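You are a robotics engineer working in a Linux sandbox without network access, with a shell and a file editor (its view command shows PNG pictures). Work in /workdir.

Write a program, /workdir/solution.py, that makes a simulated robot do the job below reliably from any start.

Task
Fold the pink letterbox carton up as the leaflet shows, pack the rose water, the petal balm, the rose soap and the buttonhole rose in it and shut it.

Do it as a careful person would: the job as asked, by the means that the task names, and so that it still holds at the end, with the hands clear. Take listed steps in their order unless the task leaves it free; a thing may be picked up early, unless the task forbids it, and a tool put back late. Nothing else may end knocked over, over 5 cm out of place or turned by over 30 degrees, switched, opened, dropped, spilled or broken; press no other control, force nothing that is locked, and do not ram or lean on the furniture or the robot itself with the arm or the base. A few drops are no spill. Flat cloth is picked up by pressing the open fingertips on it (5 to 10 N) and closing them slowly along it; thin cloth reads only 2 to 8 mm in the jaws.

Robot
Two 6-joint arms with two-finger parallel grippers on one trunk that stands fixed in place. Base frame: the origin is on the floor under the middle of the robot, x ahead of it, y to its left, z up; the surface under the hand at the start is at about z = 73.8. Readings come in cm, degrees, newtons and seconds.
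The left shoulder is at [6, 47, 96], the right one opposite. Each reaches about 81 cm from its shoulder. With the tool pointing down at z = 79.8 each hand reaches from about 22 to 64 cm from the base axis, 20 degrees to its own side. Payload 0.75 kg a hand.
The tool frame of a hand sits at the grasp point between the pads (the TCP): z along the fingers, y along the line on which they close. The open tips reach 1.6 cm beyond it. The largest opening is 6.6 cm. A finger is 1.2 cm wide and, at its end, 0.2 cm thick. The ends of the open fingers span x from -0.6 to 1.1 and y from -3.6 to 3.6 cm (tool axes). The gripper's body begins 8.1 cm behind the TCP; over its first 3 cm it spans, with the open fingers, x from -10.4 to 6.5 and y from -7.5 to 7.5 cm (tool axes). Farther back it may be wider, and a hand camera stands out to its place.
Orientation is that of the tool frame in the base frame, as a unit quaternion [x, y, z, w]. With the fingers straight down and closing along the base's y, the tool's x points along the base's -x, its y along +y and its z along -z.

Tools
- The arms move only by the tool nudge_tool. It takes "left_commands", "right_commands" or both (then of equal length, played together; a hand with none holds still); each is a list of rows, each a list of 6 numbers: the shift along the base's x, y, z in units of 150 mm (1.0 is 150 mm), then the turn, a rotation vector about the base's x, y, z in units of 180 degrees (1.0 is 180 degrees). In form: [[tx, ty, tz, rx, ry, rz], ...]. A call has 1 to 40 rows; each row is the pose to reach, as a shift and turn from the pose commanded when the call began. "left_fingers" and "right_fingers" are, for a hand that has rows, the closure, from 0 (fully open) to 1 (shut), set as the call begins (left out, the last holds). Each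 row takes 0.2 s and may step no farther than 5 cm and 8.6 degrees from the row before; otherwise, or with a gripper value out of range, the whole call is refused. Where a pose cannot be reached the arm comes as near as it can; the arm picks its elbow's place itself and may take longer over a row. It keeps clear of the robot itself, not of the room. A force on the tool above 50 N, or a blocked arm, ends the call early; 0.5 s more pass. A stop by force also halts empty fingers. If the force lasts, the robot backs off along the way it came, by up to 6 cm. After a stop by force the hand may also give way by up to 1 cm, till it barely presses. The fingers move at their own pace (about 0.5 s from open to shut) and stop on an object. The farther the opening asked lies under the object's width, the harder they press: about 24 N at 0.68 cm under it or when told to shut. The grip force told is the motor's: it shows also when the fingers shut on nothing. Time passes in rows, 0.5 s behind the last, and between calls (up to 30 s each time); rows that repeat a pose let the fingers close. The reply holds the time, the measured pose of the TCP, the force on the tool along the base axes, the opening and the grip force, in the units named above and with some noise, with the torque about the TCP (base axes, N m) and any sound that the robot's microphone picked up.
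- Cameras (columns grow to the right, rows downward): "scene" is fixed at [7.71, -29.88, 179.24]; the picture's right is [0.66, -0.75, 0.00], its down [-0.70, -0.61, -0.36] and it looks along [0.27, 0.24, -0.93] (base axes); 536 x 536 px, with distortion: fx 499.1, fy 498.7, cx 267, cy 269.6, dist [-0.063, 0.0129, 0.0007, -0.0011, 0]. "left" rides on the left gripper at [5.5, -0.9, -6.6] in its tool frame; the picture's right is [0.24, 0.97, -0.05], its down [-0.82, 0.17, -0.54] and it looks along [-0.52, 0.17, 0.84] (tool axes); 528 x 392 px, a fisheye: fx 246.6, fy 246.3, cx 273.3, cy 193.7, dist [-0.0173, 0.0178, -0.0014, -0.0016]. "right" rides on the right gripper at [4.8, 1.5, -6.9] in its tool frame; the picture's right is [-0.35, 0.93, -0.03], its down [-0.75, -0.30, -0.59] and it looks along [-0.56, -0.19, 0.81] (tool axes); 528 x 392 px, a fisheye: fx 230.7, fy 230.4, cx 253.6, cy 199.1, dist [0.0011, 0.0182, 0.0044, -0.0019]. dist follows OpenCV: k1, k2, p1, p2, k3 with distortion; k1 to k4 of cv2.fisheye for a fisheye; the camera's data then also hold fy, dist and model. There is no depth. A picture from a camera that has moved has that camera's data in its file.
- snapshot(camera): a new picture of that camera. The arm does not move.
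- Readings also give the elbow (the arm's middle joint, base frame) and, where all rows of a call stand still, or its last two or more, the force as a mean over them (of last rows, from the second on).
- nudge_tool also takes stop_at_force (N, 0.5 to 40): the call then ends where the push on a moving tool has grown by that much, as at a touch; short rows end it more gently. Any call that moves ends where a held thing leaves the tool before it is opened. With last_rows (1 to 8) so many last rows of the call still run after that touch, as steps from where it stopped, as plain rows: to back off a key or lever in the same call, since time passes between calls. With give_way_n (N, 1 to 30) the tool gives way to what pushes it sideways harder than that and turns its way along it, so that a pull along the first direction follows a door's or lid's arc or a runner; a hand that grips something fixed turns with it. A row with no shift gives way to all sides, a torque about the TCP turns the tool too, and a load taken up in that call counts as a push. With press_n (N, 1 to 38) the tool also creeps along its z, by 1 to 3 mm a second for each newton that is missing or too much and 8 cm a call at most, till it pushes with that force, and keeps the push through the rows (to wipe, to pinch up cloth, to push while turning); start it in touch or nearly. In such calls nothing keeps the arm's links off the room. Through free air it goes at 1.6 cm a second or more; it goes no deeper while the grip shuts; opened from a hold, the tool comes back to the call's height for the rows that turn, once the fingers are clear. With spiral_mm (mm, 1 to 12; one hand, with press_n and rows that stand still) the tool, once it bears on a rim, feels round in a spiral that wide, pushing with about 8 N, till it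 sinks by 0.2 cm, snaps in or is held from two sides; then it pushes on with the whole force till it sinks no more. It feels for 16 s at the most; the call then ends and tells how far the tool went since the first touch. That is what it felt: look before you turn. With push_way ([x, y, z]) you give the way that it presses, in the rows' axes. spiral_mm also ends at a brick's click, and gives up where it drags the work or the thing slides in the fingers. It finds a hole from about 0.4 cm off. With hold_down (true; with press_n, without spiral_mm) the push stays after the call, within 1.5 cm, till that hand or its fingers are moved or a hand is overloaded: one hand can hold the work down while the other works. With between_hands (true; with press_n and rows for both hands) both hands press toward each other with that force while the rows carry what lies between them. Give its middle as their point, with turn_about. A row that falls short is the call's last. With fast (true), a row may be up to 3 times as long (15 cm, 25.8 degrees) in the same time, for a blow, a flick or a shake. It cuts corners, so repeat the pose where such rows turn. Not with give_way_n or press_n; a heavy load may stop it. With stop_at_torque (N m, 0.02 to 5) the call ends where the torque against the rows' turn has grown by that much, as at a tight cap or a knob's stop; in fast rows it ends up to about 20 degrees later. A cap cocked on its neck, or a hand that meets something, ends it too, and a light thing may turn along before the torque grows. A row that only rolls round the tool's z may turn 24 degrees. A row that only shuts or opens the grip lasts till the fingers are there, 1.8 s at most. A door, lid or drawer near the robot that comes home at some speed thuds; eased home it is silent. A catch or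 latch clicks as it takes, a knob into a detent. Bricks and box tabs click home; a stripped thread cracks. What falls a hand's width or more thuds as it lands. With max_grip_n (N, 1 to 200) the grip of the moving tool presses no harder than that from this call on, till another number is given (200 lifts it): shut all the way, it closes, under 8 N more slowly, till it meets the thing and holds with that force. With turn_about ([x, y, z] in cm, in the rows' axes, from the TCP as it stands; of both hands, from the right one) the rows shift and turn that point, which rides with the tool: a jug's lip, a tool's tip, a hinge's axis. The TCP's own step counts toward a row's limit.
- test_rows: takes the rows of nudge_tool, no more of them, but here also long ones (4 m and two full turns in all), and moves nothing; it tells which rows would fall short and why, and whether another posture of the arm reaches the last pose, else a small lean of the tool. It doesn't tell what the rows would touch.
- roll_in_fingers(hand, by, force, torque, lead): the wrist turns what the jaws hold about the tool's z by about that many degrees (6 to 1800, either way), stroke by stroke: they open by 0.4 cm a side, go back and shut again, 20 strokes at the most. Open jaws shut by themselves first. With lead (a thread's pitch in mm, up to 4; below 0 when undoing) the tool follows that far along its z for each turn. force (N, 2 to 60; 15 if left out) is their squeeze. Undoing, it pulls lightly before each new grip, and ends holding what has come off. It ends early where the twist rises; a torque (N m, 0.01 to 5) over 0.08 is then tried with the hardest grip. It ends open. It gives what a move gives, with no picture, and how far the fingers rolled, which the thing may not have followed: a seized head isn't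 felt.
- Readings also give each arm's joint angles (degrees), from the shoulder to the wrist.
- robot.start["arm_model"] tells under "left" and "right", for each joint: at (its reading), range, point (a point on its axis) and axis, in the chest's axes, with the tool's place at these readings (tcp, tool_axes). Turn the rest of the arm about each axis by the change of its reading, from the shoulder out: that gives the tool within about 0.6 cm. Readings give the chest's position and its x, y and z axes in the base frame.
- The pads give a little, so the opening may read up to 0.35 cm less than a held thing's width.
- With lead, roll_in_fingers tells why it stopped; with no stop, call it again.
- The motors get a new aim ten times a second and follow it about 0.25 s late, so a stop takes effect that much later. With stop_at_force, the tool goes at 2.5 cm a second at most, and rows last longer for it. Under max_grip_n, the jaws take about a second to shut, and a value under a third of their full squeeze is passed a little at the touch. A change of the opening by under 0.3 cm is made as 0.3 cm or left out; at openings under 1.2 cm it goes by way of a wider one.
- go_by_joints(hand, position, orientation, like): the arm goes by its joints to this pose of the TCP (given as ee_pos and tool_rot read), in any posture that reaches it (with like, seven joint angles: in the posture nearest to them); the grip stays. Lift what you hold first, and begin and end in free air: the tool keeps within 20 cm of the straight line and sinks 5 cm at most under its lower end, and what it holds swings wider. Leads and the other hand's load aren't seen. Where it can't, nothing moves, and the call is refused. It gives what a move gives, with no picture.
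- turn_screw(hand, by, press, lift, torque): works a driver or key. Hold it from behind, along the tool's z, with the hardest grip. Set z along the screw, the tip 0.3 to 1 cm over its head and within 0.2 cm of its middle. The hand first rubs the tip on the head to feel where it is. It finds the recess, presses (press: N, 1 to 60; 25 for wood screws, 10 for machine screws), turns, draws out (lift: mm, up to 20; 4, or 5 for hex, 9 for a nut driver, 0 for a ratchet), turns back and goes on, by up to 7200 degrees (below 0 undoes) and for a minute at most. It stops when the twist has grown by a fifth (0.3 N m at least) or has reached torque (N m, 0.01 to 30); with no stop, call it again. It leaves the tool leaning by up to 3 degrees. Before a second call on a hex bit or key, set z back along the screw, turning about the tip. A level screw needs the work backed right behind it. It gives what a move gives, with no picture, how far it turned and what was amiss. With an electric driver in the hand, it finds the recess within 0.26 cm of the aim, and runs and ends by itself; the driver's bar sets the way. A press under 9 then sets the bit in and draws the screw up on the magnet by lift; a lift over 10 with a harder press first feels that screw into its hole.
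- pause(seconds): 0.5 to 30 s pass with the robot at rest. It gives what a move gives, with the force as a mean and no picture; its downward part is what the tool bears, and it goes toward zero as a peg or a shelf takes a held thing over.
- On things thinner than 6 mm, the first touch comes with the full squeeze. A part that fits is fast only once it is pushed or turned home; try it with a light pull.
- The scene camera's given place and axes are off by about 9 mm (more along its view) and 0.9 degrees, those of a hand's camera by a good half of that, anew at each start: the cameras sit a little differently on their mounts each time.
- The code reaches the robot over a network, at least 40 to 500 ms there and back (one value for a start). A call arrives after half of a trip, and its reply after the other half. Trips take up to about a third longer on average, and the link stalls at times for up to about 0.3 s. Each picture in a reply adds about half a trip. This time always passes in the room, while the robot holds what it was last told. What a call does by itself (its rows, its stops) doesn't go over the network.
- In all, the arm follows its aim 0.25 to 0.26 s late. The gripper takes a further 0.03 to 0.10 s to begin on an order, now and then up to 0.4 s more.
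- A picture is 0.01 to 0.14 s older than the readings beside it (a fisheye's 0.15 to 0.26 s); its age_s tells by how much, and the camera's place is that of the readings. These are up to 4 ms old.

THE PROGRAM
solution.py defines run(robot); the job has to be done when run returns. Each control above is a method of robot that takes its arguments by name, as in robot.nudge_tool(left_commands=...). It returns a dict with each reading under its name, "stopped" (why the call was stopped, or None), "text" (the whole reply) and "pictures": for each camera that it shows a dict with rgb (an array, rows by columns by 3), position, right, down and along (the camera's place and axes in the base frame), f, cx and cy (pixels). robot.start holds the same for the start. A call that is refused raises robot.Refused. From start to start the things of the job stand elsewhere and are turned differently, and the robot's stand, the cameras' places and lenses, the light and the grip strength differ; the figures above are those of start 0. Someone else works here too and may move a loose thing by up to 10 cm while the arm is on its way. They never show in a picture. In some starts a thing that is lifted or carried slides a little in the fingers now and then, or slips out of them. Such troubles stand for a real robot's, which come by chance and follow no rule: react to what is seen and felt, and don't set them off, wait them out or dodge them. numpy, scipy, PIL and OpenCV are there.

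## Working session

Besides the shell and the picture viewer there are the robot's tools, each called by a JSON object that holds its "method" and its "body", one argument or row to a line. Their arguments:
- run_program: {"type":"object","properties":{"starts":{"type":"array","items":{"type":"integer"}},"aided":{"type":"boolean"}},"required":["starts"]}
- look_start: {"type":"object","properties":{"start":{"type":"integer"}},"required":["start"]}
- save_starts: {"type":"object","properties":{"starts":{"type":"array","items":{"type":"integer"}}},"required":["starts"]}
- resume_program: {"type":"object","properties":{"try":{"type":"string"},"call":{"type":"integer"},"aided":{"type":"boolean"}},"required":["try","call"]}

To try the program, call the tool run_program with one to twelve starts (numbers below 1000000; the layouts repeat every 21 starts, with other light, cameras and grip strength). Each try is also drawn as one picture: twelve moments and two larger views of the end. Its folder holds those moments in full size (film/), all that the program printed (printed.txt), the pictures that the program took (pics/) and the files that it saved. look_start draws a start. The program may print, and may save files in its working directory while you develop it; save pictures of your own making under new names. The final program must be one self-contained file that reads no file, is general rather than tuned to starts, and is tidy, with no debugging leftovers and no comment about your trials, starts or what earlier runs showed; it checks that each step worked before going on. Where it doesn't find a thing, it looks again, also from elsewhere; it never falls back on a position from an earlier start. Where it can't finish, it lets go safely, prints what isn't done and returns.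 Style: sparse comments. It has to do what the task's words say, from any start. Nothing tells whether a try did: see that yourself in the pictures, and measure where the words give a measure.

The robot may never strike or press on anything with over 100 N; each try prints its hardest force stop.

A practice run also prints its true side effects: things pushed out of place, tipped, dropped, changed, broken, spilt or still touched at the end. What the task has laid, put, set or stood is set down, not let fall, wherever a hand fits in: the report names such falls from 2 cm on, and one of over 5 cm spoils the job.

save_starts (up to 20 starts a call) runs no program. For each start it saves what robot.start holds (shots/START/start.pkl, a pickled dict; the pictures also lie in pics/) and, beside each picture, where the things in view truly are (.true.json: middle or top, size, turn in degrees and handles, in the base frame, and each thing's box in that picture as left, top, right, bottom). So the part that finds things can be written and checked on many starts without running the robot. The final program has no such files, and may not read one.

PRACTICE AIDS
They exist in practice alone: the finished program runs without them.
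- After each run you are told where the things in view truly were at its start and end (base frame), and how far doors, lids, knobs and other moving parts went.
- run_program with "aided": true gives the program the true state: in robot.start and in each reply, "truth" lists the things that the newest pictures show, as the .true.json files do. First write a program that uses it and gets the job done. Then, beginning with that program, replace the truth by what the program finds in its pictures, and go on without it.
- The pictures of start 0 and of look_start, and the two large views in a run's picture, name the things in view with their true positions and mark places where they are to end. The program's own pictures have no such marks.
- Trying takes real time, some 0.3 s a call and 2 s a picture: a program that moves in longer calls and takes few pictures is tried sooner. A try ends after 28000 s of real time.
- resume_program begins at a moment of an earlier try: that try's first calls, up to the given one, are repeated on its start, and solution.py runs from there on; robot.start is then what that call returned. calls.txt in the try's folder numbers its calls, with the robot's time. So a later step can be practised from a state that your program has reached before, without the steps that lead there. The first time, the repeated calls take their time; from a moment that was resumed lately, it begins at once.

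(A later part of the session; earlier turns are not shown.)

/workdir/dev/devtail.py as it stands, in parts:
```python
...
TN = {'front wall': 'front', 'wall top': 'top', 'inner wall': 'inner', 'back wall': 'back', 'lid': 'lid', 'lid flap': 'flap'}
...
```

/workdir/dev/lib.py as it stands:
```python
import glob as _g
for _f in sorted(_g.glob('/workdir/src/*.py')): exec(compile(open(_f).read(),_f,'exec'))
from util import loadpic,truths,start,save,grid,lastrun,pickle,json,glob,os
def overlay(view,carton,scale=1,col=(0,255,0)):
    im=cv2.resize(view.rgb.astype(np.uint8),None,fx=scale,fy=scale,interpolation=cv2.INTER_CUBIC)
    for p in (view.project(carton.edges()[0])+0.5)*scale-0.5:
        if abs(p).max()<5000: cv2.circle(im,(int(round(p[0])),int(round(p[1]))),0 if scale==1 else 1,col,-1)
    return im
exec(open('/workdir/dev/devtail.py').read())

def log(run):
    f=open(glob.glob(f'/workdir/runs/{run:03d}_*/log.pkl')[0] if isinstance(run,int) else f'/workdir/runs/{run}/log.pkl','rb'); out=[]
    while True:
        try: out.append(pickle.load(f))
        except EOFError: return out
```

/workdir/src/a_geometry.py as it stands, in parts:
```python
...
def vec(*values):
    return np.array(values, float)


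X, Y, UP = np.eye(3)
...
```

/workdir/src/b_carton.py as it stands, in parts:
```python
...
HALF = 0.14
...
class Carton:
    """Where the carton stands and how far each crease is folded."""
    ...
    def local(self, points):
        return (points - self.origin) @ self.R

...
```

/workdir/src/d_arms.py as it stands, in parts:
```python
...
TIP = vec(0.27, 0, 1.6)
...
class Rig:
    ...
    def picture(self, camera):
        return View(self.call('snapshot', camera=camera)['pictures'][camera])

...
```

{"method": "run_program", "body": {
  "starts": [0,1,6,13,11,4],
  "aided": true
}}

```text
start 0: the program ran to its end; ended at 219 s after 149 calls; force stops 0; side effects: none; picture: runs/075_start0/film.png
truly, at the start (base frame, cm): pink letterbox carton middle [32.7, -0.8, 73.9], turned 143.0 degrees; rose water middle [26.4, -57.4, 75.0], turned -42.0 degrees; pink letterbox carton inside top [32.6, -0.9, 74.1], turned 143.0 degrees; petal balm middle [57.7, 19.9, 75.0], turned 92.0 degrees; rose soap middle [45.4, 25.6, 74.9], turned -136.0 degrees; buttonhole rose middle [46.5, -42.0, 76.5], turned -131.0 degrees; pink letterbox carton left back ear middle [36.5, -17.1, 73.9], turned to 0.0 degrees (shut 90.0, open 0.0); pink letterbox carton left lid wing middle [29.3, -25.0, 73.9], turned to 0.0 degrees (shut 90.0, open 0.0); pink letterbox carton left side middle [43.0, -8.5, 73.9], turned to 0.0 degrees (shut 90.0, open 0.0); pink letterbox carton back wall middle [26.2, -9.5, 73.9], turned to -0.0 degrees (shut 90.0, open 0.0); pink letterbox carton right side middle [22.4, 6.9, 73.9], turned to 0.0 degrees (shut 90.0, open 0.0); pink letterbox carton right front ear middle [28.9, 15.5, 73.9], turned to -0.0 degrees (shut 90.0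, open 0.0); pink letterbox carton lid middle [20.0, -17.7, 73.9], turned to -0.0 degrees (shut 90.0, open 0.0); pink letterbox carton front wall middle [39.2, 7.9, 73.9], turned to -0.0 degrees (shut 90.0, open 0.0); pink letterbox carton wall top middle [41.0, 10.3, 73.9], turned to -0.0 degrees (shut 90.0, open 0.0); pink letterbox carton inner wall middle [42.7, 12.6, 73.9], turned to -0.0 degrees (shut 90.0, open 0.0)
truly, at the end (base frame, cm): pink letterbox carton middle [32.7, -0.6, 74.0], turned 143.0 degrees; rose water middle [26.4, -57.4, 75.0], turned -42.0 degrees; pink letterbox carton inside top [32.6, -0.7, 74.1], turned 143.0 degrees; petal balm middle [32.0, 29.9, 75.0], turned 34.0 degrees; rose soap middle [51.9, 29.9, 74.9], turned -136.0 degrees; buttonhole rose middle [46.5, -42.0, 76.5], turned -131.0 degrees; pink letterbox carton front wall middle [39.2, 8.1, 74.0], turned to 0.0 degrees (shut 90.0, open 0.0); pink letterbox carton wall top middle [40.9, 10.5, 74.0], turned to 0.0 degrees (shut 90.0, open 0.0); pink letterbox carton left lid wing middle [29.3, -24.8, 73.9], turned to 0.0 degrees (shut 90.0, open 0.0); pink letterbox carton lid middle [20.1, -17.5, 73.9], turned to 0.0 degrees (shut 90.0, open 0.0); pink letterbox carton right side middle [22.4, 7.1, 74.0], turned to 0.0 degrees (shut 90.0, open 0.0); pink letterbox carton inner wall middle [42.7, 12.9, 74.0], turned to 0.0 degrees (shut 90.0, open 0.0); pink letterbox carton lid flap middle [14.2, -25.4, 73.9], turned to 0.0 degrees (shut 90.0, open 0.0); pink letterbox carton left side middle [43.0, -8.2, 74.0], turned to 0.0 degrees (shut 90.0, open 0.0); pink letterbox carton right front ear middle [28.8, 15.7, 74.0], turned to 0.0 degrees (shut 90.0, open 0.0); pink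 letterbox carton back wall middle [26.2, -9.3, 74.0], turned to -0.0 degrees (shut 90.0, open 0.0)
truly, parts that move: pink letterbox carton left back ear turns from 90 (shut) to 0 (open) degrees: 0 at the start, 0 to 0 on the way, 0 at the end; pink letterbox carton left lid wing turns from 90 (shut) to 0 (open) degrees: 0 at the start, 0 to 0 on the way, 0 at the end; pink letterbox carton left side turns from 90 (shut) to 0 (open) degrees: 0 at the start, 0 to 0 on the way, 0 at the end; pink letterbox carton back wall turns from 90 (shut) to 0 (open) degrees: -0 at the start, -0 to 0.1 on the way, -0 at the end; pink letterbox carton right side turns from 90 (shut) to 0 (open) degrees: 0 at the start, 0 to 0 on the way, 0 at the end; pink letterbox carton right front ear turns from 90 (shut) to 0 (open) degrees: -0 at the start, -0 to -0 on the way, 0 at the end; pink letterbox carton lid turns from 90 (shut) to 0 (open) degrees: -0 at the start, -0.1 to -0 on the way, 0 at the end; pink letterbox carton front wall turns from 90 (shut) to 0 (open) degrees: -0 at the start, -0 to -0 on the way, 0 at the end
cal 20 [3.  3.8 4.5] (array([ 0.03,  0.02, 73.74]), np.float64(0.5272801768999784))
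83s make room [48] c32.7,-0.8 y143  
  [50]  soap at [45.4 25.6] -136 
  [59]  balm at [57.7 19.9] 92 
126s make room [71] c32.7,-0.8 y143  
  !! 74 {'right hand out of reach, approached as far as the arm can': "row 3 (row 3: the arm would meet the robot's body; short by 1.1 cm and 0.0 degrees)"}
  WHY 74 the arm would meet the robot's body
slide the carton into reach: the arm would meet the robot's body
146s slide the cart [85] c32.7,-0.8 y143  
  !! 88 {'right hand out of reach, approached as far as the arm can': "row 3 (row 3: the arm would meet the robot's body; short by 0.8 cm and 0.0 degrees)"}
  WHY 88 the arm would meet the robot's body
slide the carton into reach: the arm would meet the robot's body
161s slide the cart [99] c32.7,-0.8 y143  
  !! 102 {'right hand out of reach, approached as far as the arm can': "row 3 (row 3: the arm would meet the robot's body; short by 0.8 cm and 0.0 degrees)"}
  WHY 102 the arm would meet the robot's body
slide the carton into reach: the arm would meet the robot's body
176s slide the cart [113] c32.7,-0.9 y143  
  !! 116 {'right hand out of reach, approached as far as the arm can': "row 3 (row 3: the arm would meet the robot's body; short by 0.9 cm and 0.0 degrees)"}
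  WHY 116 the arm would meet the robot's body
slide the carton into reach: the arm would meet the robot's body
192s slide the cart [127] c32.7,-0.4 y143  
  !! 130 {'right hand out of reach, approached as far as the arm can': "row 3 (row 3: the arm would meet the robot's body; short by 0.7 cm and 0.0 degrees)"}
  WHY 130 the arm would meet the robot's body
slide the carton into reach: the arm would meet the robot's body
208s slide the cart [141] c32.7,-0.6 y143  
Not done: folding the carton, packing the gifts, shutting the lid (could not slide the carton into reach).

start 1: the program ran to its end; ended at 475 s after 236 calls; force stops 3, the hardest at 63 N; side effects: none; picture: runs/075_start1/film.png
truly, at the start (base frame, cm): pink letterbox carton middle [42.7, 27.4, 74.7], turned 154.0 degrees; rose water middle [31.5, 52.7, 75.8], turned 176.0 degrees; pink letterbox carton inside top [42.6, 27.3, 74.9], turned 154.0 degrees; petal balm middle [36.4, -21.4, 75.9], turned 84.0 degrees; rose soap middle [39.7, 62.1, 75.7], turned -145.0 degrees; buttonhole rose middle [59.8, -15.8, 76.8], turned -38.0 degrees; pink letterbox carton lid flap middle [29.0, -0.4, 74.7], turned to 0.0 degrees (shut 90.0, open 0.0); pink letterbox carton lid middle [33.4, 8.5, 74.7], turned to 0.0 degrees (shut 90.0, open 0.0); pink letterbox carton right lid wing middle [22.7, 13.3, 74.7], turned to 0.0 degrees (shut 90.0, open 0.0); pink letterbox carton left lid wing middle [43.8, 3.0, 74.7], turned to 0.0 degrees (shut 90.0, open 0.0); pink letterbox carton back wall middle [37.9, 17.7, 74.7], turned to -0.0 degrees (shut 90.0, open 0.0); pink letterbox carton right front ear middle [35.9, 42.7, 74.7], turned to -0.0 degrees (shut 90.0, open 0.0); pink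 letterbox carton right back ear middle [26.4, 23.4, 74.7], turned to 0.0 degrees (shut 90.0, open 0.0); pink letterbox carton right side middle [31.1, 33.1, 74.7], turned to 0.0 degrees (shut 90.0, open 0.0); pink letterbox carton front wall middle [47.4, 37.2, 74.7], turned to -0.0 degrees (shut 90.0, open 0.0); pink letterbox carton wall top middle [48.7, 39.8, 74.7], turned to -0.0 degrees (shut 90.0, open 0.0)
truly, at the end (base frame, cm): pink letterbox carton middle [44.7, 5.3, 74.7], turned -180.0 degrees; rose water middle [31.5, 52.7, 75.8], turned 176.0 degrees; pink letterbox carton inside top [44.7, 5.1, 74.9], turned -180.0 degrees; petal balm middle [52.4, -33.7, 75.9], turned 123.0 degrees; rose soap middle [39.7, 62.1, 75.7], turned -145.0 degrees; buttonhole rose middle [40.0, -34.4, 76.5], turned 80.0 degrees; pink letterbox carton inner wall middle [44.6, 14.4, 80.7], turned to 62.4 degrees (shut 90.0, open 0.0); pink letterbox carton back wall middle [44.7, -5.5, 74.7], turned to 0.0 degrees (shut 90.0, open 0.0); pink letterbox carton left back ear middle [55.3, -5.4, 77.3], turned to -1.1 degrees (shut 90.0, open 0.0); pink letterbox carton right back ear middle [33.7, -5.4, 77.3], turned to -12.6 degrees (shut 90.0, open 0.0); pink letterbox carton wall top middle [44.6, 16.8, 79.2], turned to 40.4 degrees (shut 90.0, open 0.0); pink letterbox carton right side middle [34.3, 5.3, 77.4], turned to 85.4 degrees (shut 90.0, open 0.0); pink letterbox carton left side middle [55.2, 5.3, 77.4], turned to 80.6 degrees (shut 90.0, open 0.0); pink letterbox carton lid middle [44.7, -15.8, 74.7], turned to -0.0 degrees (shut 90.0, open 0.0); pink letterbox carton front wall middle [44.6, 15.1, 76.8], turned to 51.1 degrees (shut 90.0, open 0.0); pink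 letterbox carton right front ear middle [37.2, 13.4, 77.6], turned to 83.9 degrees (shut 90.0, open 0.0)
truly, parts that move: pink letterbox carton lid flap turns from 90 (shut) to 0 (open) degrees: 0 at the start, 0 to 0.1 on the way, 0.1 at the end; pink letterbox carton lid turns from 90 (shut) to 0 (open) degrees: 0 at the start, -0.1 to 0 on the way, -0 at the end; pink letterbox carton right lid wing turns from 90 (shut) to 0 (open) degrees: 0 at the start, 0 to 0 on the way, 0 at the end; pink letterbox carton left lid wing turns from 90 (shut) to 0 (open) degrees: 0 at the start, 0 to 0 on the way, 0 at the end; pink letterbox carton back wall turns from 90 (shut) to 0 (open) degrees: -0 at the start, -0 to 0.5 on the way, 0 at the end; pink letterbox carton right front ear turns from 90 (shut) to 0 (open) degrees: -0 at the start, -31.4 to 146.3 on the way, 83.9 at the end; pink letterbox carton right back ear turns from 90 (shut) to 0 (open) degrees: 0 at the start, -28.3 to 1.4 on the way, -12.6 at the end; pink letterbox carton right side turns from 90 (shut) to 0 (open) degrees: 0 at the start, 0 to 147 on the way, 85.4 at the end
19. ] (array([ 0.07, -0.41, 74.73]), np.float64(-0.4167716182770107))
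89s make room [48] c42.7,27.4 y154  
  [50]  balm at [ 36.5 -21.8] 84 
  [58]  rose at [ 59.9 -16.2] 52 
130s make room [70] c42.7,27.4 y154  
149s slide the cart [77] c43.0,6.4 y176  
160s slide the cart [84] c42.8,5.9 y180  
200s lift a side [99] c42.7,6.2 y-179 fe-=41 side-=21 
230s stand a side u [110] c42.0,6.3 y-176 be-=-1 fe-=1 side-=80 
261s lift a side [122] c42.3,6.1 y-175 fe+=41 side+=23 
291s stand a side u [133] c42.6,6.0 y-176 be+=-13 fe+=-4 side+=85 
308s fold a front e [141] c42.6,6.0 y-176 fe+=84 side+=83 
326s fold a front e [149] c42.5,6.0 y-176 fe-=86 side-=77 
358s lift the front [161] c42.5,6.1 y-176 front=38 inner=7 top=22 
378s lock the front [173] c42.6,6.0 y-175 front=51 inner=62 side-=81 side+=85 top=40 
  !! 177 {'stopped in row 2 (left hand)': 'the force on the tool passed its limit at 50 N (the readings are from after the stop); the commanded pose is now the
  WHY 177 stopped in row 2 (left hand): the force on the tool passed its limit at 50 N (the readings are from after the 
lock the front wall: stopped in row 2 (left hand): the force on the tool passed its limit at 50 N (the readings are from after the stop); the commanded pose is now the measured one
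401s lock the front [188] c43.2,5.8 y-176 front=51 inner=62 top=40 
  !! 197 {'stopped in row 4 (left hand)': 'the force on the tool passed its limit at 56 N (the readings are from after the stop); the commanded pose is now the
  WHY 197 stopped in row 4 (left hand): the force on the tool passed its limit at 56 N (the readings are from after the 
lock the front wall: stopped in row 4 (left hand): the force on the tool passed its limit at 56 N (the readings are from after the stop); the commanded pose is now the measured one
432s lock the front [208] c43.9,5.6 y-178 front=51 inner=62 top=40 
  !! 217 {'stopped in row 4 (left hand)': 'the force on the tool passed its limit at 63 N (the readings are from after the stop); the commanded pose is now the
  WHY 217 stopped in row 4 (left hand): the force on the tool passed its limit at 63 N (the readings are from after the 
lock the front wall: stopped in row 4 (left hand): the force on the tool passed its limit at 63 N (the readings are from after the stop); the commanded pose is now the measured one
464s lock the front [228] c44.7,5.3 y-180 front=51 inner=62 top=40 
Not done: folding the carton, packing the gifts, shutting the lid (could not lock the front wall).

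start 6: the program ran to its end; ended at 209 s after 102 calls; force stops 0; side effects: none; picture: runs/075_start6/film.png
truly, at the start (base frame, cm): pink letterbox carton middle [43.1, -16.2, 75.0], turned -5.0 degrees; rose water middle [67.7, 18.5, 76.1], turned 51.0 degrees; pink letterbox carton inside top [43.1, -16.0, 75.1], turned -5.0 degrees; petal balm middle [27.4, -35.7, 76.1], turned -78.0 degrees; rose soap middle [33.7, 18.3, 75.9], turned -154.0 degrees; buttonhole rose middle [40.9, -50.9, 77.4], turned -90.0 degrees; pink letterbox carton left lid wing middle [33.4, 6.3, 75.0], turned to 0.0 degrees (shut 90.0, open 0.0); pink letterbox carton left back ear middle [31.3, -4.3, 75.0], turned to 0.0 degrees (shut 90.0, open 0.0); pink letterbox carton lid middle [45.1, 4.8, 75.0], turned to 0.0 degrees (shut 90.0, open 0.0); pink letterbox carton back wall middle [44.1, -5.4, 75.0], turned to -0.0 degrees (shut 90.0, open 0.0); pink letterbox carton inner wall middle [41.5, -32.9, 75.0], turned to -0.0 degrees (shut 90.0, open 0.0); pink letterbox carton wall top middle [41.7, -30.0, 75.0], turned to -0.0 degrees (shut 90.0, open 0.0); pink letterbox carton lid flap middle [46.0, 14.6, 75.0], turned to 0.0 degrees (shut 90.0, open 0.0); pink letterbox carton front wall middle [42.0, -27.0, 75.0], turned to -0.0 degrees (shut 90.0, open 0.0); pink letterbox carton left front ear middle [29.3, -25.7, 75.0], turned to -0.0 degrees (shut 90.0, open 0.0); pink letterbox carton left side middle [30.3, -15.0, 75.0], turned to 0.0 degrees (shut 90.0, open 0.0)
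truly, at the end (base frame, cm): pink letterbox carton middle [43.4, -8.8, 75.0], turned -1.0 degrees; rose water middle [67.7, 18.5, 76.1], turned 51.0 degrees; pink letterbox carton inside top [43.4, -8.6, 75.1], turned -1.0 degrees; petal balm middle [27.4, -35.7, 76.1], turned -78.0 degrees; rose soap middle [54.2, 31.7, 75.9], turned 161.0 degrees; buttonhole rose middle [40.9, -50.9, 77.4], turned -90.0 degrees; pink letterbox carton wall top middle [43.1, -22.6, 75.0], turned to 0.0 degrees (shut 90.0, open 0.0); pink letterbox carton inner wall middle [43.0, -25.6, 75.0], turned to 0.0 degrees (shut 90.0, open 0.0); pink letterbox carton front wall middle [43.1, -19.6, 75.0], turned to 0.0 degrees (shut 90.0, open 0.0); pink letterbox carton lid flap middle [44.2, 22.2, 75.0], turned to 0.0 degrees (shut 90.0, open 0.0); pink letterbox carton lid middle [43.9, 12.3, 75.0], turned to -0.0 degrees (shut 90.0, open 0.0); pink letterbox carton right lid wing middle [55.7, 12.4, 75.0], turned to 0.0 degrees (shut 90.0, open 0.0); pink letterbox carton right front ear middle [55.9, -19.9, 75.0], turned to 0.0 degrees (shut 90.0, open 0.0); pink letterbox carton left front ear middle [30.3, -19.2, 75.0], turned to 0.0 degrees (shut 90.0, open 0.0); pink letterbox carton back wall middle [43.7, 2.0, 75.0], turned to -0.0 degrees (shut 90.0, open 0.0); pink letterbox carton left lid wing middle [32.2, 12.9, 75.0], turned to 0.0 degrees (shut 90.0, open 0.0)
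truly, parts that move: pink letterbox carton left lid wing turns from 90 (shut) to 0 (open) degrees: 0 at the start, 0 to 0 on the way, 0 at the end; pink letterbox carton left back ear turns from 90 (shut) to 0 (open) degrees: 0 at the start, 0 to 0 on the way, 0 at the end; pink letterbox carton lid turns from 90 (shut) to 0 (open) degrees: 0 at the start, 0 to 0 on the way, -0 at the end; pink letterbox carton back wall turns from 90 (shut) to 0 (open) degrees: -0 at the start, -0 to -0 on the way, -0 at the end; pink letterbox carton inner wall turns from 90 (shut) to 0 (open) degrees: -0 at the start, -0 to -0 on the way, 0 at the end; pink letterbox carton wall top turns from 90 (shut) to 0 (open) degrees: -0 at the start, -0 to -0 on the way, 0 at the end; pink letterbox carton lid flap turns from 90 (shut) to 0 (open) degrees: 0 at the start, 0 to 0 on the way, 0 at the end; pink letterbox carton front wall turns from 90 (shut) to 0 (open) degrees: -0 at the start, -0 to -0 on the way, 0 at the end
cal 20 [1.9 2.1 2.9] (array([-0.02,  0.35, 74.84]), np.float64(0.1020143914433902))
100s make room [48] c43.1,-16.2 y-5  
  [50]  soap at [33.7 18.6] -154 
123s make room [59] c43.1,-16.2 y-5  
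142s slide the cart [66] c43.3,-13.8 y-4  
155s slide the cart [73] c43.4,-11.7 y-3  
168s slide the cart [80] c43.4,-10.1 y-2  
182s slide the cart [87] c43.4,-9.2 y-2  
195s slide the cart [94] c43.4,-8.8 y-1  
Not done: folding the carton, packing the gifts, shutting the lid (could not slide the carton into reach).

start 13: the program ran to its end; ended at 542 s after 272 calls; force stops 3, the hardest at 54 N; side effects: none; picture: runs/075_start13/film.png
truly, at the start (base frame, cm): pink letterbox carton middle [41.9, 3.8, 74.9], turned -169.0 degrees; rose water middle [43.1, -36.2, 76.2], turned -99.0 degrees; pink letterbox carton inside top [41.9, 3.6, 75.1], turned -169.0 degrees; petal balm middle [59.1, 27.6, 76.1], turned 41.0 degrees; rose soap middle [26.5, 28.4, 75.8], turned -141.0 degrees; buttonhole rose middle [57.6, -31.2, 77.6], turned -117.0 degrees; pink letterbox carton right back ear middle [31.3, -9.2, 74.9], turned to 0.0 degrees (shut 90.0, open 0.0); pink letterbox carton right lid wing middle [34.4, -19.5, 74.9], turned to 0.0 degrees (shut 90.0, open 0.0); pink letterbox carton back wall middle [43.9, -6.8, 74.9], turned to -0.0 degrees (shut 90.0, open 0.0); pink letterbox carton right front ear middle [27.3, 11.9, 74.9], turned to -0.0 degrees (shut 90.0, open 0.0); pink letterbox carton lid middle [45.9, -16.9, 74.9], turned to -0.0 degrees (shut 90.0, open 0.0); pink letterbox carton right side middle [29.3, 1.4, 74.9], turned to 0.0 degrees (shut 90.0, open 0.0); pink letterbox carton front wall middle [39.8, 14.4, 74.9], turned to -0.0 degrees (shut 90.0, open 0.0); pink letterbox carton wall top middle [39.3, 17.4, 74.9], turned to -0.0 degrees (shut 90.0, open 0.0); pink letterbox carton inner wall middle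 [38.7, 20.3, 74.9], turned to -0.0 degrees (shut 90.0, open 0.0); pink letterbox carton lid flap middle [47.7, -26.6, 74.9], turned to -0.0 degrees (shut 90.0, open 0.0)
truly, at the end (base frame, cm): pink letterbox carton middle [46.1, 5.4, 75.0], turned 177.0 degrees; rose water middle [43.1, -36.2, 76.2], turned -99.0 degrees; pink letterbox carton inside top [46.1, 5.2, 75.1], turned 177.0 degrees; petal balm middle [54.0, 30.6, 76.1], turned 99.0 degrees; rose soap middle [26.5, 28.4, 75.8], turned -141.0 degrees; buttonhole rose middle [54.2, -37.6, 77.6], turned 151.0 degrees; pink letterbox carton inner wall middle [46.6, 14.6, 81.0], turned to 68.9 degrees (shut 90.0, open 0.0); pink letterbox carton wall top middle [46.7, 16.9, 79.4], turned to 32.3 degrees (shut 90.0, open 0.0); pink letterbox carton back wall middle [45.6, -5.4, 75.0], turned to 0.0 degrees (shut 90.0, open 0.0); pink letterbox carton left back ear middle [56.2, -5.9, 77.6], turned to -0.9 degrees (shut 90.0, open 0.0); pink letterbox carton right back ear middle [34.8, -4.8, 77.5], turned to -7.9 degrees (shut 90.0, open 0.0); pink letterbox carton right front ear middle [39.0, 13.8, 77.9], turned to 85.8 degrees (shut 90.0, open 0.0); pink letterbox carton front wall middle [46.6, 15.2, 77.0], turned to 50.9 degrees (shut 90.0, open 0.0); pink letterbox carton left front ear middle [54.2, 13.1, 78.0], turned to 84.0 degrees (shut 90.0, open 0.0); pink letterbox carton right side middle [35.7, 5.9, 77.6], turned to 84.2 degrees (shut 90.0, open 0.0); pink letterbox carton left side middle [56.7, 4.9, 77.6], turned to 81.7 degrees (shut 90.0, open 0.0)
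truly, parts that move: pink letterbox carton right back ear turns from 90 (shut) to 0 (open) degrees: 0 at the start, -20.2 to 4.9 on the way, -7.9 at the end; pink letterbox carton right lid wing turns from 90 (shut) to 0 (open) degrees: 0 at the start, 0 to 0.1 on the way, 0.1 at the end; pink letterbox carton back wall turns from 90 (shut) to 0 (open) degrees: -0 at the start, -0 to 5.2 on the way, 0 at the end; pink letterbox carton right front ear turns from 90 (shut) to 0 (open) degrees: -0 at the start, -26.4 to 149.6 on the way, 85.8 at the end; pink letterbox carton lid turns from 90 (shut) to 0 (open) degrees: -0 at the start, -0.1 to -0 on the way, -0 at the end; pink letterbox carton right side turns from 90 (shut) to 0 (open) degrees: 0 at the start, 0 to 145.1 on the way, 84.2 at the end; pink letterbox carton front wall turns from 90 (shut) to 0 (open) degrees: -0 at the start, -0 to 92.4 on the way, 50.9 at the end; pink letterbox carton wall top turns from 90 (shut) to 0 (open) degrees: -0 at the start, -0 to 59.6 on the way, 32.3 at the end
t a side [135] c44.9,5.1 y177 fe-=42 side-=18 
  LIMIT 136 left reach 59.4 lo [ -32.   32.   34.  -25.   44. -112.] hi [-27.  67.  75.  -7.  74. -13.]
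  LIMIT 139 left reach 60.6 lo [ -34.   54.   13.  -16.   63. -109.] hi [-32.  74.  56.  -0.  93. -47.]
  LIMIT 140 left reach 60.6 lo [-34.  59.  13. -12.  78. -89.] hi [-32.  74.  40.  -2.  93. -52.]
296s stand a side u [146] c43.9,5.6 y-178 be-=-1 fe-=-3 side-=81 
328s lift a side [158] c44.0,5.4 y-178 fe+=41 side+=25 
357s stand a side u [169] c44.1,5.4 y-178 be+=-8 fe+=-4 side+=84 
374s fold a front e [177] c44.1,5.4 y-178 fe+=86 side+=80 
392s fold a front e [185] c44.1,5.4 y-178 fe-=84 side-=75 
425s lift the front [197] c44.0,5.5 y-178 front=38 inner=17 top=13 
445s lock the front [209] c44.2,5.4 y-179 front=51 inner=69 side-=82 side+=84 top=32 
  !! 213 {'stopped in row 2 (left hand)': 'the force on the tool passed its limit at 50 N (the readings are from after the stop); the commanded pose is now the
  WHY 213 stopped in row 2 (left hand): the force on the tool passed its limit at 50 N (the readings are from after the 
lock the front wall: stopped in row 2 (left hand): the force on the tool passed its limit at 50 N (the readings are from after the stop); the commanded pose is now the measured one
467s lock the front [224] c44.7,5.2 y-180 front=51 inner=69 top=32 
  !! 233 {'stopped in row 5 (left hand)': 'the force on the tool passed its limit at 54 N (the readings are from after the stop); the commanded pose is now the
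  WHY 233 stopped in row 5 (left hand): the force on the tool passed its limit at 54 N (the readings are from after the 
lock the front wall: stopped in row 5 (left hand): the force on the tool passed its limit at 54 N (the readings are from after the stop); the commanded pose is now the measured one
498s lock the front [244] c45.4,5.3 y179 front=51 inner=69 top=32 
  !! 253 {'stopped in row 8 (left hand)': 'the force on the tool passed its limit at 50 N (the readings are from after the stop); the commanded pose is now the
  WHY 253 stopped in row 8 (left hand): the force on the tool passed its limit at 50 N (the readings are from after the 
lock the front wall: stopped in row 8 (left hand): the force on the tool passed its limit at 50 N (the readings are from after the stop); the commanded pose is now the measured one
530s lock the front [264] c46.1,5.4 y177 front=51 inner=69 top=32 
Not done: folding the carton, packing the gifts, shutting the lid (could not lock the front wall).

start 11: the program ran to its end; ended at 959 s after 448 calls; force stops 0; side effects: none; picture: runs/075_start11/film.png
truly, at the start (base frame, cm): pink letterbox carton middle [48.3, 3.3, 73.9], turned 172.0 degrees; rose water middle [35.0, -34.6, 75.2], turned -162.0 degrees; pink letterbox carton inside top [48.3, 3.2, 74.1], turned 172.0 degrees; petal balm middle [73.7, 35.0, 75.1], turned -141.0 degrees; rose soap middle [44.8, 36.8, 75.0], turned 4.0 degrees; buttonhole rose middle [56.3, -36.1, 75.4], turned 105.0 degrees; pink letterbox carton right lid wing middle [33.8, -16.3, 73.9], turned to 0.0 degrees (shut 90.0, open 0.0); pink letterbox carton lid middle [45.4, -17.6, 73.9], turned to 0.0 degrees (shut 90.0, open 0.0); pink letterbox carton lid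 flap middle [44.1, -27.4, 73.9], turned to 0.0 degrees (shut 90.0, open 0.0); pink letterbox carton right back ear middle [34.2, -5.6, 73.9], turned to 0.0 degrees (shut 90.0, open 0.0); pink letterbox carton back wall middle [46.8, -7.4, 73.9], turned to -0.0 degrees (shut 90.0, open 0.0); pink letterbox carton left lid wing middle [57.0, -19.5, 73.9], turned to 0.0 degrees (shut 90.0, open 0.0); pink letterbox carton right front ear middle [37.1, 15.7, 73.9], turned to -0.0 degrees (shut 90.0, open 0.0); pink letterbox carton right side middle [35.6, 5.1, 73.9], turned to 0.0 degrees (shut 90.0, open 0.0); pink letterbox carton left back ear middle [59.5, -9.1, 73.9], turned to 0.0 degrees (shut 90.0, open 0.0); pink letterbox carton front wall middle [49.8, 14.1, 73.9], turned to -0.0 degrees (shut 90.0, open 0.0)
truly, at the end (base frame, cm): pink letterbox carton middle [42.7, -0.7, 73.9], turned 166.0 degrees; rose water middle [48.0, -3.4, 75.5], turned 71.0 degrees; pink letterbox carton inside top [42.7, -0.9, 74.1], turned 166.0 degrees; petal balm middle [41.8, -5.9, 75.4], turned -161.0 degrees; rose soap middle [36.9, -0.8, 75.3], turned -108.0 degrees; buttonhole rose middle [41.9, 2.0, 76.2], turned -81.0 degrees; pink letterbox carton lid flap middle [41.4, -6.1, 94.2], turned to 38.9 degrees (shut 90.0, open 0.0); pink letterbox carton lid middle [40.4, -9.8, 85.5], turned to 53.3 degrees (shut 90.0, open 0.0); pink letterbox carton inner wall middle [45.2, 8.9, 79.8], turned to 59.9 degrees (shut 90.0, open 0.0); pink letterbox carton wall top middle [45.7, 10.9, 78.0], turned to 41.6 degrees (shut 90.0, open 0.0); pink letterbox carton left lid wing middle [50.1, -10.2, 85.3], turned to 95.9 degrees (shut 90.0, open 0.0); pink letterbox carton right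 lid wing middle [31.7, -5.5, 85.3], turned to 94.2 degrees (shut 90.0, open 0.0); pink letterbox carton front wall middle [45.2, 9.1, 75.8], turned to 43.7 degrees (shut 90.0, open 0.0); pink letterbox carton right front ear middle [37.5, 9.1, 76.8], turned to 82.5 degrees (shut 90.0, open 0.0); pink letterbox carton back wall middle [40.3, -10.2, 76.1], turned to 52.1 degrees (shut 90.0, open 0.0); pink letterbox carton left back ear middle [48.1, -10.3, 76.9], turned to 87.9 degrees (shut 90.0, open 0.0)
truly, parts that move: pink letterbox carton right lid wing turns from 90 (shut) to 0 (open) degrees: 0 at the start, 0 to 164.4 on the way, 94.2 at the end; pink letterbox carton lid turns from 90 (shut) to 0 (open) degrees: 0 at the start, 0 to 89.2 on the way, 53.3 at the end; pink letterbox carton lid flap turns from 90 (shut) to 0 (open) degrees: 0 at the start, -15.5 to 122 on the way, 38.9 at the end; pink letterbox carton right back ear turns from 90 (shut) to 0 (open) degrees: 0 at the start, -27 to 165.9 on the way, 88.1 at the end; pink letterbox carton back wall turns from 90 (shut) to 0 (open) degrees: -0 at the start, -0.2 to 93.3 on the way, 52.1 at the end; pink letterbox carton left lid wing turns from 90 (shut) to 0 (open) degrees: 0 at the start, -0.1 to 168.4 on the way, 95.9 at the end; pink letterbox carton right front ear turns from 90 (shut) to 0 (open) degrees: -0 at the start, -28 to 144.2 on the way, 82.5 at the end; pink letterbox carton right side turns from 90 (shut) to 0 (open) degrees: 0 at the start, 0 to 146 on the way, 85 at the end
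art [55] c45.4,6.2 y177  
114s slide the cart [62] c44.3,6.5 y179  
152s lift a side [77] c44.2,6.8 y180 fe-=41 side-=28 
181s stand a side u [88] c44.1,6.8 y-180 be-=-7 fe-=-4 side-=83 
lift a side: the jaws shut to 0.0 cm
214s lift a side [105] c44.1,6.8 y-180 fe+=3 side+=0 
248s lift a side [120] c44.1,7.0 y-180 fe+=41 side+=27 
277s stand a side u [131] c44.1,7.0 y-180 be+=-11 fe+=-4 side+=84 
294s fold a front e [139] c44.1,7.0 y-180 fe+=82 side+=79 
311s fold a front e [147] c44.1,6.9 y-180 fe-=84 side-=75 
lift the front wall: the jaws shut to 0.0 cm
343s lift the front [164] c44.3,6.9 y180 front=-0 inner=6 top=20 
367s lift the front [176] c44.4,7.1 y180 front=38 inner=6 top=21 
386s lock the front [188] c44.5,7.1 y180 front=90 inner=102 fe-=90 side-=89 fe+=90 side+=89 top=77 
400s make room [195] c44.5,7.1 y180  
  [198] water at [ 34.7 -34.5] -162 
422s make room [210] c44.5,7.1 y180  
438s slide the cart [217] c43.5,0.2 y173  
464s fold a back ea [229] c43.3,0.1 y172 be+=95 
483s fold a back ea [238] c43.7,0.2 y174 be-=92 
536s raise the back [256] c43.7,0.4 y173 back=36 lid=27 flap=-1 
554s bend a wing in [265] c43.8,0.4 y173 back=37 lid=27 wing+=68 
575s bend a wing in [274] c43.7,0.4 y173 back=37 wing-=68 lid=27 
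596s bend the flap  [283] c43.8,0.4 y173 back=1 lid=7 flap=69 
613s crease a wing [289] c43.7,0.3 y173 wing-=97 lid=6 
628s crease a wing [295] c43.8,0.4 y173 back=4 lid=0 wing+=95 
641s  [302] c43.7,0.5 y173 back=1 lid=6 
641s pack [305] c43.7,0.5 y173  
  [307] water at [ 30.  -36.2] 153 
  [318]  soap at [44.5 36.9] 4 
  [327]  balm at [73.4 35.1] -141 
  [339]  rose at [ 56. -36.] 15 
761s pack [352] c43.5,0.6 y173  
787s lift the lid [364] c43.5,0.7 y174 back=3 inner=104 lid=17 flap=66 
807s push the back  [371] c43.6,0.8 y173 back=39 lid=31 
823s  [380] c43.1,0.0 y172 back=92 front=41 inner=60 be-=107 side-=84 lid=70 flap=67 be+=107 fe+=82 side+=84 top=42 
842s  [389] c43.2,0.4 y172 back=49 front=43 be-=88 lid=50 flap=43 be+=88 
858s  [397] c42.9,-0.2 y171 back=92 front=40 be-=106 lid=72 flap=43 be+=104 
878s  [406] c43.0,0.0 y170 back=51 front=43 be-=88 lid=53 flap=40 be+=88 
893s  [414] c42.7,-0.5 y168 back=92 front=40 be-=106 lid=72 flap=40 be+=105 
913s  [423] c42.8,-0.4 y167 back=52 front=43 be-=88 lid=53 flap=39 be+=88 
929s  [431] c42.5,-0.9 y166 back=92 front=40 be-=106 lid=70 flap=39 be+=104 
948s  [440] c42.7,-0.7 y166 back=52 front=44 be-=88 lid=53 flap=39 be+=88 
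Not done: shutting the lid (could not shut the lid).

start 4: the program ran to its end; ended at 513 s after 240 calls; force stops 3, the hardest at 50 N; side effects: none; picture: runs/075_start4/film.png
truly, at the start (base frame, cm): pink letterbox carton middle [46.2, 5.0, 75.1], turned 179.0 degrees; rose water middle [35.2, 42.7, 76.1], turned -135.0 degrees; pink letterbox carton inside top [46.2, 4.9, 75.2], turned 179.0 degrees; petal balm middle [41.8, 27.6, 76.1], turned -15.0 degrees; rose soap middle [38.8, -44.6, 76.0], turned -132.0 degrees; buttonhole rose middle [50.9, -31.4, 77.5], turned -83.0 degrees; pink letterbox carton inner wall middle [46.6, 21.8, 75.1], turned to -0.0 degrees (shut 90.0, open 0.0); pink letterbox carton wall top middle [46.5, 18.8, 75.1], turned to -0.0 degrees (shut 90.0, open 0.0); pink letterbox carton front wall middle [46.4, 15.8, 75.1], turned to -0.0 degrees (shut 90.0, open 0.0); pink letterbox carton right front ear middle [33.6, 16.1, 75.1], turned to -0.0 degrees (shut 90.0, open 0.0); pink letterbox carton left front ear middle [59.2, 15.5, 75.1], turned to -0.0 degrees (shut 90.0, open 0.0); pink letterbox carton right side middle [33.4, 5.3, 75.1], turned to 0.0 degrees (shut 90.0, open 0.0); pink letterbox carton right back ear middle [33.2, -5.4, 75.1], turned to 0.0 degrees (shut 90.0, open 0.0); pink letterbox carton right lid wing middle [34.0, -16.2, 75.1], turned to 0.0 degrees (shut 90.0, open 0.0); pink letterbox carton left side middle [59.0, 4.7, 75.1], turned to 0.0 degrees (shut 90.0, open 0.0); pink letterbox carton back wall middle [46.0, -5.8, 75.1], turned to -0.0 degrees (shut 90.0, open 0.0)
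truly, at the end (base frame, cm): pink letterbox carton middle [44.4, 7.5, 75.1], turned -179.0 degrees; rose water middle [35.2, 42.7, 76.1], turned -135.0 degrees; pink letterbox carton inside top [44.4, 7.3, 75.2], turned -179.0 degrees; petal balm middle [34.3, 32.0, 76.1], turned 3.0 degrees; rose soap middle [38.8, -44.6, 76.0], turned -132.0 degrees; buttonhole rose middle [50.4, -38.0, 77.5], turned -39.0 degrees; pink letterbox carton inner wall middle [44.3, 16.9, 81.2], turned to 69.5 degrees (shut 90.0, open 0.0); pink letterbox carton back wall middle [44.5, -3.3, 75.1], turned to -0.0 degrees (shut 90.0, open 0.0); pink letterbox carton right back ear middle [33.5, -3.3, 77.6], turned to -12.5 degrees (shut 90.0, open 0.0); pink letterbox carton left back ear middle [55.3, -3.1, 77.7], turned to -7.6 degrees (shut 90.0, open 0.0); pink letterbox carton right side middle [34.0, 7.4, 77.7], turned to 85.2 degrees (shut 90.0, open 0.0); pink letterbox carton wall top middle [44.3, 19.0, 79.5], turned to 28.3 degrees (shut 90.0, open 0.0); pink letterbox carton left side middle [54.9, 7.6, 77.7], turned to 83.8 degrees (shut 90.0, open 0.0); pink letterbox carton lid middle [44.6, -13.6, 75.1], turned to -0.0 degrees (shut 90.0, open 0.0); pink letterbox carton front wall middle [44.3, 17.3, 77.1], turned to 51.3 degrees (shut 90.0, open 0.0); pink letterbox carton left front ear middle [51.9, 15.7, 78.0], turned to 84.0 degrees (shut 90.0, open 0.0)
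truly, parts that move: pink letterbox carton inner wall turns from 90 (shut) to 0 (open) degrees: -0 at the start, -0 to 121.4 on the way, 69.5 at the end; pink letterbox carton wall top turns from 90 (shut) to 0 (open) degrees: -0 at the start, -0 to 54.4 on the way, 28.3 at the end; pink letterbox carton front wall turns from 90 (shut) to 0 (open) degrees: -0 at the start, -0 to 91.1 on the way, 51.3 at the end; pink letterbox carton right front ear turns from 90 (shut) to 0 (open) degrees: -0 at the start, -31.6 to 146.7 on the way, 84.2 at the end; pink letterbox carton left front ear turns from 90 (shut) to 0 (open) degrees: -0 at the start, -24.5 to 146.3 on the way, 84 at the end; pink letterbox carton right side turns from 90 (shut) to 0 (open) degrees: 0 at the start, 0 to 147.1 on the way, 85.2 at the end; pink letterbox carton right back ear turns from 90 (shut) to 0 (open) degrees: 0 at the start, -28.4 to 1.3 on the way, -12.5 at the end; pink letterbox carton right lid wing turns from 90 (shut) to 0 (open) degrees: 0 at the start, 0 to 0 on the way, 0 at the end
 stand a side u [111] c43.9,6.7 y-178 be-=-8 fe-=-4 side-=84 
280s lift a side [123] c43.9,6.6 y-179 fe+=41 side+=28 
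310s stand a side u [134] c43.9,6.7 y-179 be+=-12 fe+=-4 side+=85 
329s fold a front e [142] c43.9,6.7 y-179 fe+=84 side+=80 
348s fold a front e [150] c43.9,6.7 y-179 fe-=84 side-=79 
382s lift the front [162] c44.0,6.6 y-179 front=38 inner=7 top=22 
  !! 169 {'stopped in row 1 (left hand)': 'the held thing left the tool; the commanded pose is now the measured one'}
  WHY 169 stopped in row 1 (left hand): the held thing left the tool; the commanded pose is now the measured one
lock the front wall: stopped in row 1 (left hand): the held thing left the tool; the commanded pose is now the measured one
413s lock the front [180] c44.2,7.2 y-179 front=51 inner=70 side-=84 side+=85 top=28 
  !! 186 {'stopped in row 3 (left hand)': 'the force on the tool passed its limit at 50 N (the readings are from after the stop); the commanded pose is now the
  WHY 186 stopped in row 3 (left hand): the force on the tool passed its limit at 50 N (the readings are from after the 
lock the front wall: stopped in row 3 (left hand): the force on the tool passed its limit at 50 N (the readings are from after the stop); the commanded pose is now the measured one
442s lock the front [197] c44.2,7.3 y-179 front=51 inner=70 top=28 
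  !! 203 {'stopped in row 3 (left hand)': 'the force on the tool passed its limit at 50 N (the readings are from after the stop); the commanded pose is now the
  WHY 203 stopped in row 3 (left hand): the force on the tool passed its limit at 50 N (the readings are from after the 
lock the front wall: stopped in row 3 (left hand): the force on the tool passed its limit at 50 N (the readings are from after the stop); the commanded pose is now the measured one
470s lock the front [214] c44.3,7.4 y-179 front=51 inner=70 top=28 
  !! 221 {'stopped in row 2 (left hand)': 'the force on the tool passed its limit at 50 N (the readings are from after the stop); the commanded pose is now the
  WHY 221 stopped in row 2 (left hand): the force on the tool passed its limit at 50 N (the readings are from after the 
lock the front wall: stopped in row 2 (left hand): the force on the tool passed its limit at 50 N (the readings are from after the stop); the commanded pose is now the measured one
499s lock the front [232] c44.4,7.5 y-179 front=51 inner=70 top=28 
Not done: folding the carton, packing the gifts, shutting the lid (could not lock the front wall).
```

```bash
cd /workdir
cd dev; python3 - <<'E'
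from lib import *
for run,a,b in (('075_start1',150,173),('075_start13',186,209),('075_start11',165,188),('075_start4',151,172)):
    print(run)
    for n,name,r,arms,T in log(run):
        if a<=n<=b and name!='snapshot' and 'carton' in T:
            t=T['carton']; c=Carton(vec(*t['centre'])-HALF*UP,t['yaw']); A=arms['left']
            print(n,r['time_s'],c.local(A[2][0]+A[2][1]@TIP).round(1),((A[2][0]-A[1][0])@c.R).round(1),(vec(*r['left_ft_force'])@c.R).round(),r['left_opening'],r['left_finger_force'],' '.join(f"{TN[k].replace('front ear','fe').replace('side','s')}={v['now']:.0f}" for k,v in sorted(T.items()) if TN.get(k) in ('front','top','inner','side+','side-','front ear+','front ear-') and (n>a+11 or TN[k] in('front','top','inner')))) if n>a+3 else 0
E
```

```text
075_start1
154 343.4 [ -0.1 -15.7   4.5] [-0.1  0.1  0.3] [-5.  3. -6.] 5.99 0.0 front=1 inner=8 top=22
155 347.2 [ -0.2 -16.    4.5] [-0.2 -0.3  0.3] [-4.  0. -0.] 0.21 20.3 front=5 inner=14 top=36
156 353.7 [-0.4 -7.1 10. ] [-0.3 -0.4  0.1] [  8. -14.   2.] 0.22 21.0 front=77 inner=8 top=27
157 355.6 [ -0.3 -11.7   9.3] [-0.2 -0.1  0.2] [-8.  5. -2.] 0.22 20.6 front=52 inner=8 top=22
158 357.8 [ -0.2 -12.4  13.8] [-0.1  0.   0.3] [-0.  1. -5.] 2.6 0.0 front=38 inner=7 top=22
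162 360.7 [ -0.2 -17.9   5.9] [-0.1 -0.   0.2] [-2.  1.  4.] 5.61 0.1 front=38 inner=7 fe-=86 s-=77 fe+=84 s+=83 top=22
163 365.8 [-0.3 -5.9  4.3] [-0.1  0.5  0.5] [ 3. -3.  7.] 5.67 1.4 front=90 inner=52 fe-=104 s-=87 fe+=95 s+=84 top=54
164 367.3 [-0.3 -6.4  2.4] [-0.1 -0.1 -0.3] [ 5. -6.  7.] 4.05 0.2 front=90 inner=76 fe-=93 s-=87 fe+=93 s+=87 top=66
165 368.3 [-0.2 -6.5  1.6] [-0.  -0.1 -0.2] [ 5. -7.  7.] 2.88 1.3 front=88 inner=83 fe-=90 s-=88 fe+=90 s+=88 top=73
166 370.6 [-0.2 -7.4  1.5] [-0.3  0.1  0.4] [-6.  5. 14.] 0.83 33.3 front=90 inner=110 fe-=90 s-=88 fe+=90 s+=88 top=70
167 372.8 [-0.2 -7.4  1.5] [-0.3  0.1  0.4] [-4.  4. 22.] 0.87 11.2 front=90 inner=108 fe-=90 s-=88 fe+=90 s+=88 top=72
168 374.7 [-0.2 -7.4  1.5] [-0.3  0.1  0.4] [-4.  4. 22.] 0.83 32.6 front=90 inner=108 fe-=90 s-=88 fe+=90 s+=88 top=72
169 376.1 [-0.2 -7.4  1.5] [-0.3  0.1  0.4] [ 0. -0.  9.] 0.83 33.3 front=90 inner=108 fe-=90 s-=88 fe+=90 s+=88 top=72
170 378.4 [-0.2 -7.5  8.1] [-0. -0.  0.] [ 1.  0. -4.] 3.02 0.1 front=51 inner=62 fe-=86 s-=81 fe+=84 s+=85 top=40
075_start13
190 410.1 [ -0.2 -15.7   4.5] [-0.2  0.1  0.2] [-7.  3. -7.] 5.94 0.1 front=1 inner=18 top=13
191 413.9 [ -0.3 -16.    4.5] [-0.3 -0.2  0.2] [-7.  0. -0.] 0.22 17.3 front=4 inner=29 top=22
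192 420.4 [-0.1 -7.  10. ] [-0.2 -0.3  0. ] [  9. -15.   4.] 0.23 17.0 front=79 inner=18 top=17
193 422.3 [ -0.2 -11.8   9.3] [-0.2 -0.2  0.2] [-10.   6.  -2.] 0.23 15.3 front=52 inner=17 top=13
194 424.6 [ -0.  -12.6  13.8] [-0.  -0.2  0.3] [-1.  0. -4.] 2.63 0.0 front=38 inner=17 top=13
198 427.2 [ -0.  -18.2   5.8] [-0.  -0.3  0. ] [-1.  0.  3.] 5.62 0.1 front=38 inner=17 fe-=84 s-=75 s+=80 top=13
199 432.3 [-0.  -6.   5.3] [-0.1  0.5  1.5] [ 13. -10.  20.] 5.62 0.1 front=92 inner=67 fe-=103 s-=80 fe+=104 s+=80 top=27
200 433.6 [ 0.  -5.5  5.4] [-0.3  0.8  2.7] [ 18. -15.  30.] 4.36 3.6 front=92 inner=78 fe-=101 s-=81 fe+=102 s+=81 top=21
201 434.6 [-0.1 -5.8  5.2] [-0.5  0.9  3.4] [ 18. -16.  35.] 3.96 26.5 front=91 inner=94 fe-=98 s-=82 fe+=99 s+=82 top=10
202 436.9 [-0.3 -7.1  4.4] [-0.8  0.5  3.3] [ 7. -8. 34.] 1.39 27.1 front=90 inner=127 fe-=90 s-=87 fe+=90 s+=87 top=28
203 439.1 [ 0.8 -7.5  0.5] [ 0.6 -0.  -0.6] [-4.  9. 16.] 0.92 10.4 front=90 inner=120 fe-=90 s-=88 fe+=90 s+=88 top=60
204 441.0 [ 0.8 -7.5  0.5] [ 0.6 -0.  -0.6] [-5.  7. 17.] 0.86 27.5 front=90 inner=120 fe-=90 s-=88 fe+=90 s+=88 top=60
205 442.4 [ 0.8 -7.5  0.5] [ 0.6 -0.  -0.6] [ 6. -2.  1.] 0.86 28.0 front=90 inner=120 fe-=90 s-=88 fe+=90 s+=88 top=60
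206 444.7 [ 0.3 -7.4  8.2] [-0.  -0.   0.1] [-1. -0. -5.] 2.95 0.0 front=51 inner=69 fe-=84 s-=82 fe+=86 s+=84 top=32
075_start11
169 353.0 [  0.2 -16.2   4.5] [-0.   0.   0.2] [-8.  3. -7.] 5.92 0.3 front=2 inner=6 top=20
170 356.4 [  0.2 -16.4   4.5] [-0.1 -0.2  0.2] [-6.  2.  0.] 0.18 25.7 front=7 inner=13 top=34
171 362.8 [ 0.1 -7.5  9.9] [-0.2 -0.4 -0.1] [ 10. -14.   1.] 0.18 25.0 front=79 inner=7 top=26
172 364.6 [  0.2 -12.1   9.2] [-0.1  0.   0.1] [-8.  4. -2.] 0.18 25.5 front=54 inner=6 top=21
173 366.9 [  0.3 -12.9  13.8] [ 0.1 -0.1  0.3] [-1.  0. -5.] 2.59 0.1 front=38 inner=6 top=21
177 369.4 [  0.1 -18.5   6. ] [-0.1 -0.1  0.2] [-1.  1.  2.] 5.59 0.0 front=38 inner=6 fe-=84 s-=75 fe+=82 s+=79 top=21
178 374.4 [ 0.1 -6.5  4.4] [-0.2  0.4  0.6] [ 5. -2.  8.] 5.7 2.3 front=90 inner=41 fe-=105 s-=88 fe+=95 s+=85 top=62
179 375.6 [ 0.4 -6.9  2.4] [ 0.1 -0.1 -0.3] [ 6. -4.  5.] 4.18 1.1 front=88 inner=64 fe-=89 s-=88 fe+=89 s+=88 top=76
180 376.6 [ 0.4 -7.   1.6] [ 0.2 -0.  -0.3] [ 6. -5.  5.] 2.89 0.7 front=88 inner=72 fe-=90 s-=89 fe+=90 s+=89 top=83
181 378.9 [ 0.4 -7.9  1.5] [0.1 0.  0.4] [-2.  3. 15.] 0.81 25.2 front=90 inner=110 fe-=90 s-=88 fe+=90 s+=88 top=70
182 381.1 [ 0.7 -7.9  0.7] [ 0.4  0.  -0.4] [-6.  8. 15.] 0.89 9.9 front=90 inner=103 fe-=90 s-=89 fe+=90 s+=89 top=78
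183 382.9 [ 0.7 -7.9  0.6] [ 0.4  0.  -0.5] [-7.  8. 15.] 0.81 25.0 front=90 inner=103 fe-=90 s-=89 fe+=90 s+=89 top=78
184 384.3 [ 0.7 -7.9  0.6] [ 0.4 -0.  -0.4] [ 5. -1. -3.] 0.81 25.1 front=90 inner=103 fe-=90 s-=89 fe+=90 s+=89 top=78
185 386.5 [ 0.3 -7.8  8.1] [ 0.   0.1 -0. ] [ 1.  0. -5.] 3.03 0.0 front=90 inner=102 fe-=90 s-=89 fe+=90 s+=89 top=77
075_start4
155 366.6 [  0.3 -16.2   4.2] [-0.   0.   0.2] [-3.  1. -5.] 5.99 0.0 front=0 inner=7 top=22
156 370.5 [  0.2 -16.4   4.3] [-0.2 -0.2  0.3] [-6.  0. -1.] 0.22 19.6 front=5 inner=13 top=36
157 377.1 [ 0.3 -7.4  9.6] [-0.1 -0.2  0. ] [ 11. -15.   0.] 0.22 20.4 front=78 inner=7 top=27
158 379.1 [  0.2 -12.3   9. ] [-0.1 -0.1  0.1] [-8.  5. -2.] 0.22 19.5 front=51 inner=7 top=23
159 381.5 [  0.3 -13.1  13.4] [-0.1 -0.2  0.1] [ 1. -0. -6.] 2.6 0.1 front=38 inner=7 top=22
163 384.9 [  0.2 -18.6   5.6] [-0.1 -0.2  0.2] [-3.  1.  3.] 5.6 0.1 front=38 inner=7 fe-=84 s-=78 fe+=84 s+=80 top=22
164 390.3 [ 0.2 -6.8  4.6] [-0.1  0.1  1.1] [ 13. -11.  18.] 5.57 0.2 front=91 inner=81 fe-=93 s-=80 fe+=94 s+=80 top=21
165 391.7 [ 0.2 -6.3  4.2] [-0.1  0.4  1.8] [ 16. -14.  25.] 4.12 0.0 front=91 inner=91 fe-=92 s-=81 fe+=92 s+=81 top=22
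166 392.9 [ 0.2 -6.4  3.9] [-0.1  0.5  2.3] [ 19. -16.  29.] 3.67 20.5 front=91 inner=99 fe-=92 s-=82 fe+=92 s+=82 top=22
167 395.8 [ 0.1 -7.   3.6] [-0.2  0.8  2.8] [12. -7. 34.] 2.6 27.5 front=90 inner=111 fe-=90 s-=84 fe+=90 s+=84 top=27
168 398.8 [ 0.4 -7.4  1.1] [0.1 0.4 0.3] [-4.  5. 18.] 1.88 5.8 front=90 inner=115 fe-=90 s-=87 fe+=90 s+=87 top=52
169 400.0 [ 0.8 -7.7  0.2] [ 0.5  0.1 -0.6] [ 2. -3.  6.] 1.23 32.6 front=90 inner=121 fe-=90 s-=88 fe+=90 s+=88 top=54
170 401.5 [ 0.8 -7.7  0.2] [ 0. -0.  0.] [ 5. -5. -4.] 1.15 31.5 front=90 inner=121 fe-=90 s-=88 fe+=90 s+=88 top=54
171 403.2 [ 0.7 -7.4  0.3] [-0.1  0.1  0.2] [-1.  3. -2.] 3.14 0.5 front=89 inner=114 fe-=90 s-=88 fe+=90 s+=88 top=47
172 405.4 [ 0.6 -6.7 11.1] [-0.4  0.4  0.9] [ 0.  0. -4.] 3.14 0.0 front=51 inner=70 fe-=84 s-=84 fe+=84 s+=85 top=28
```

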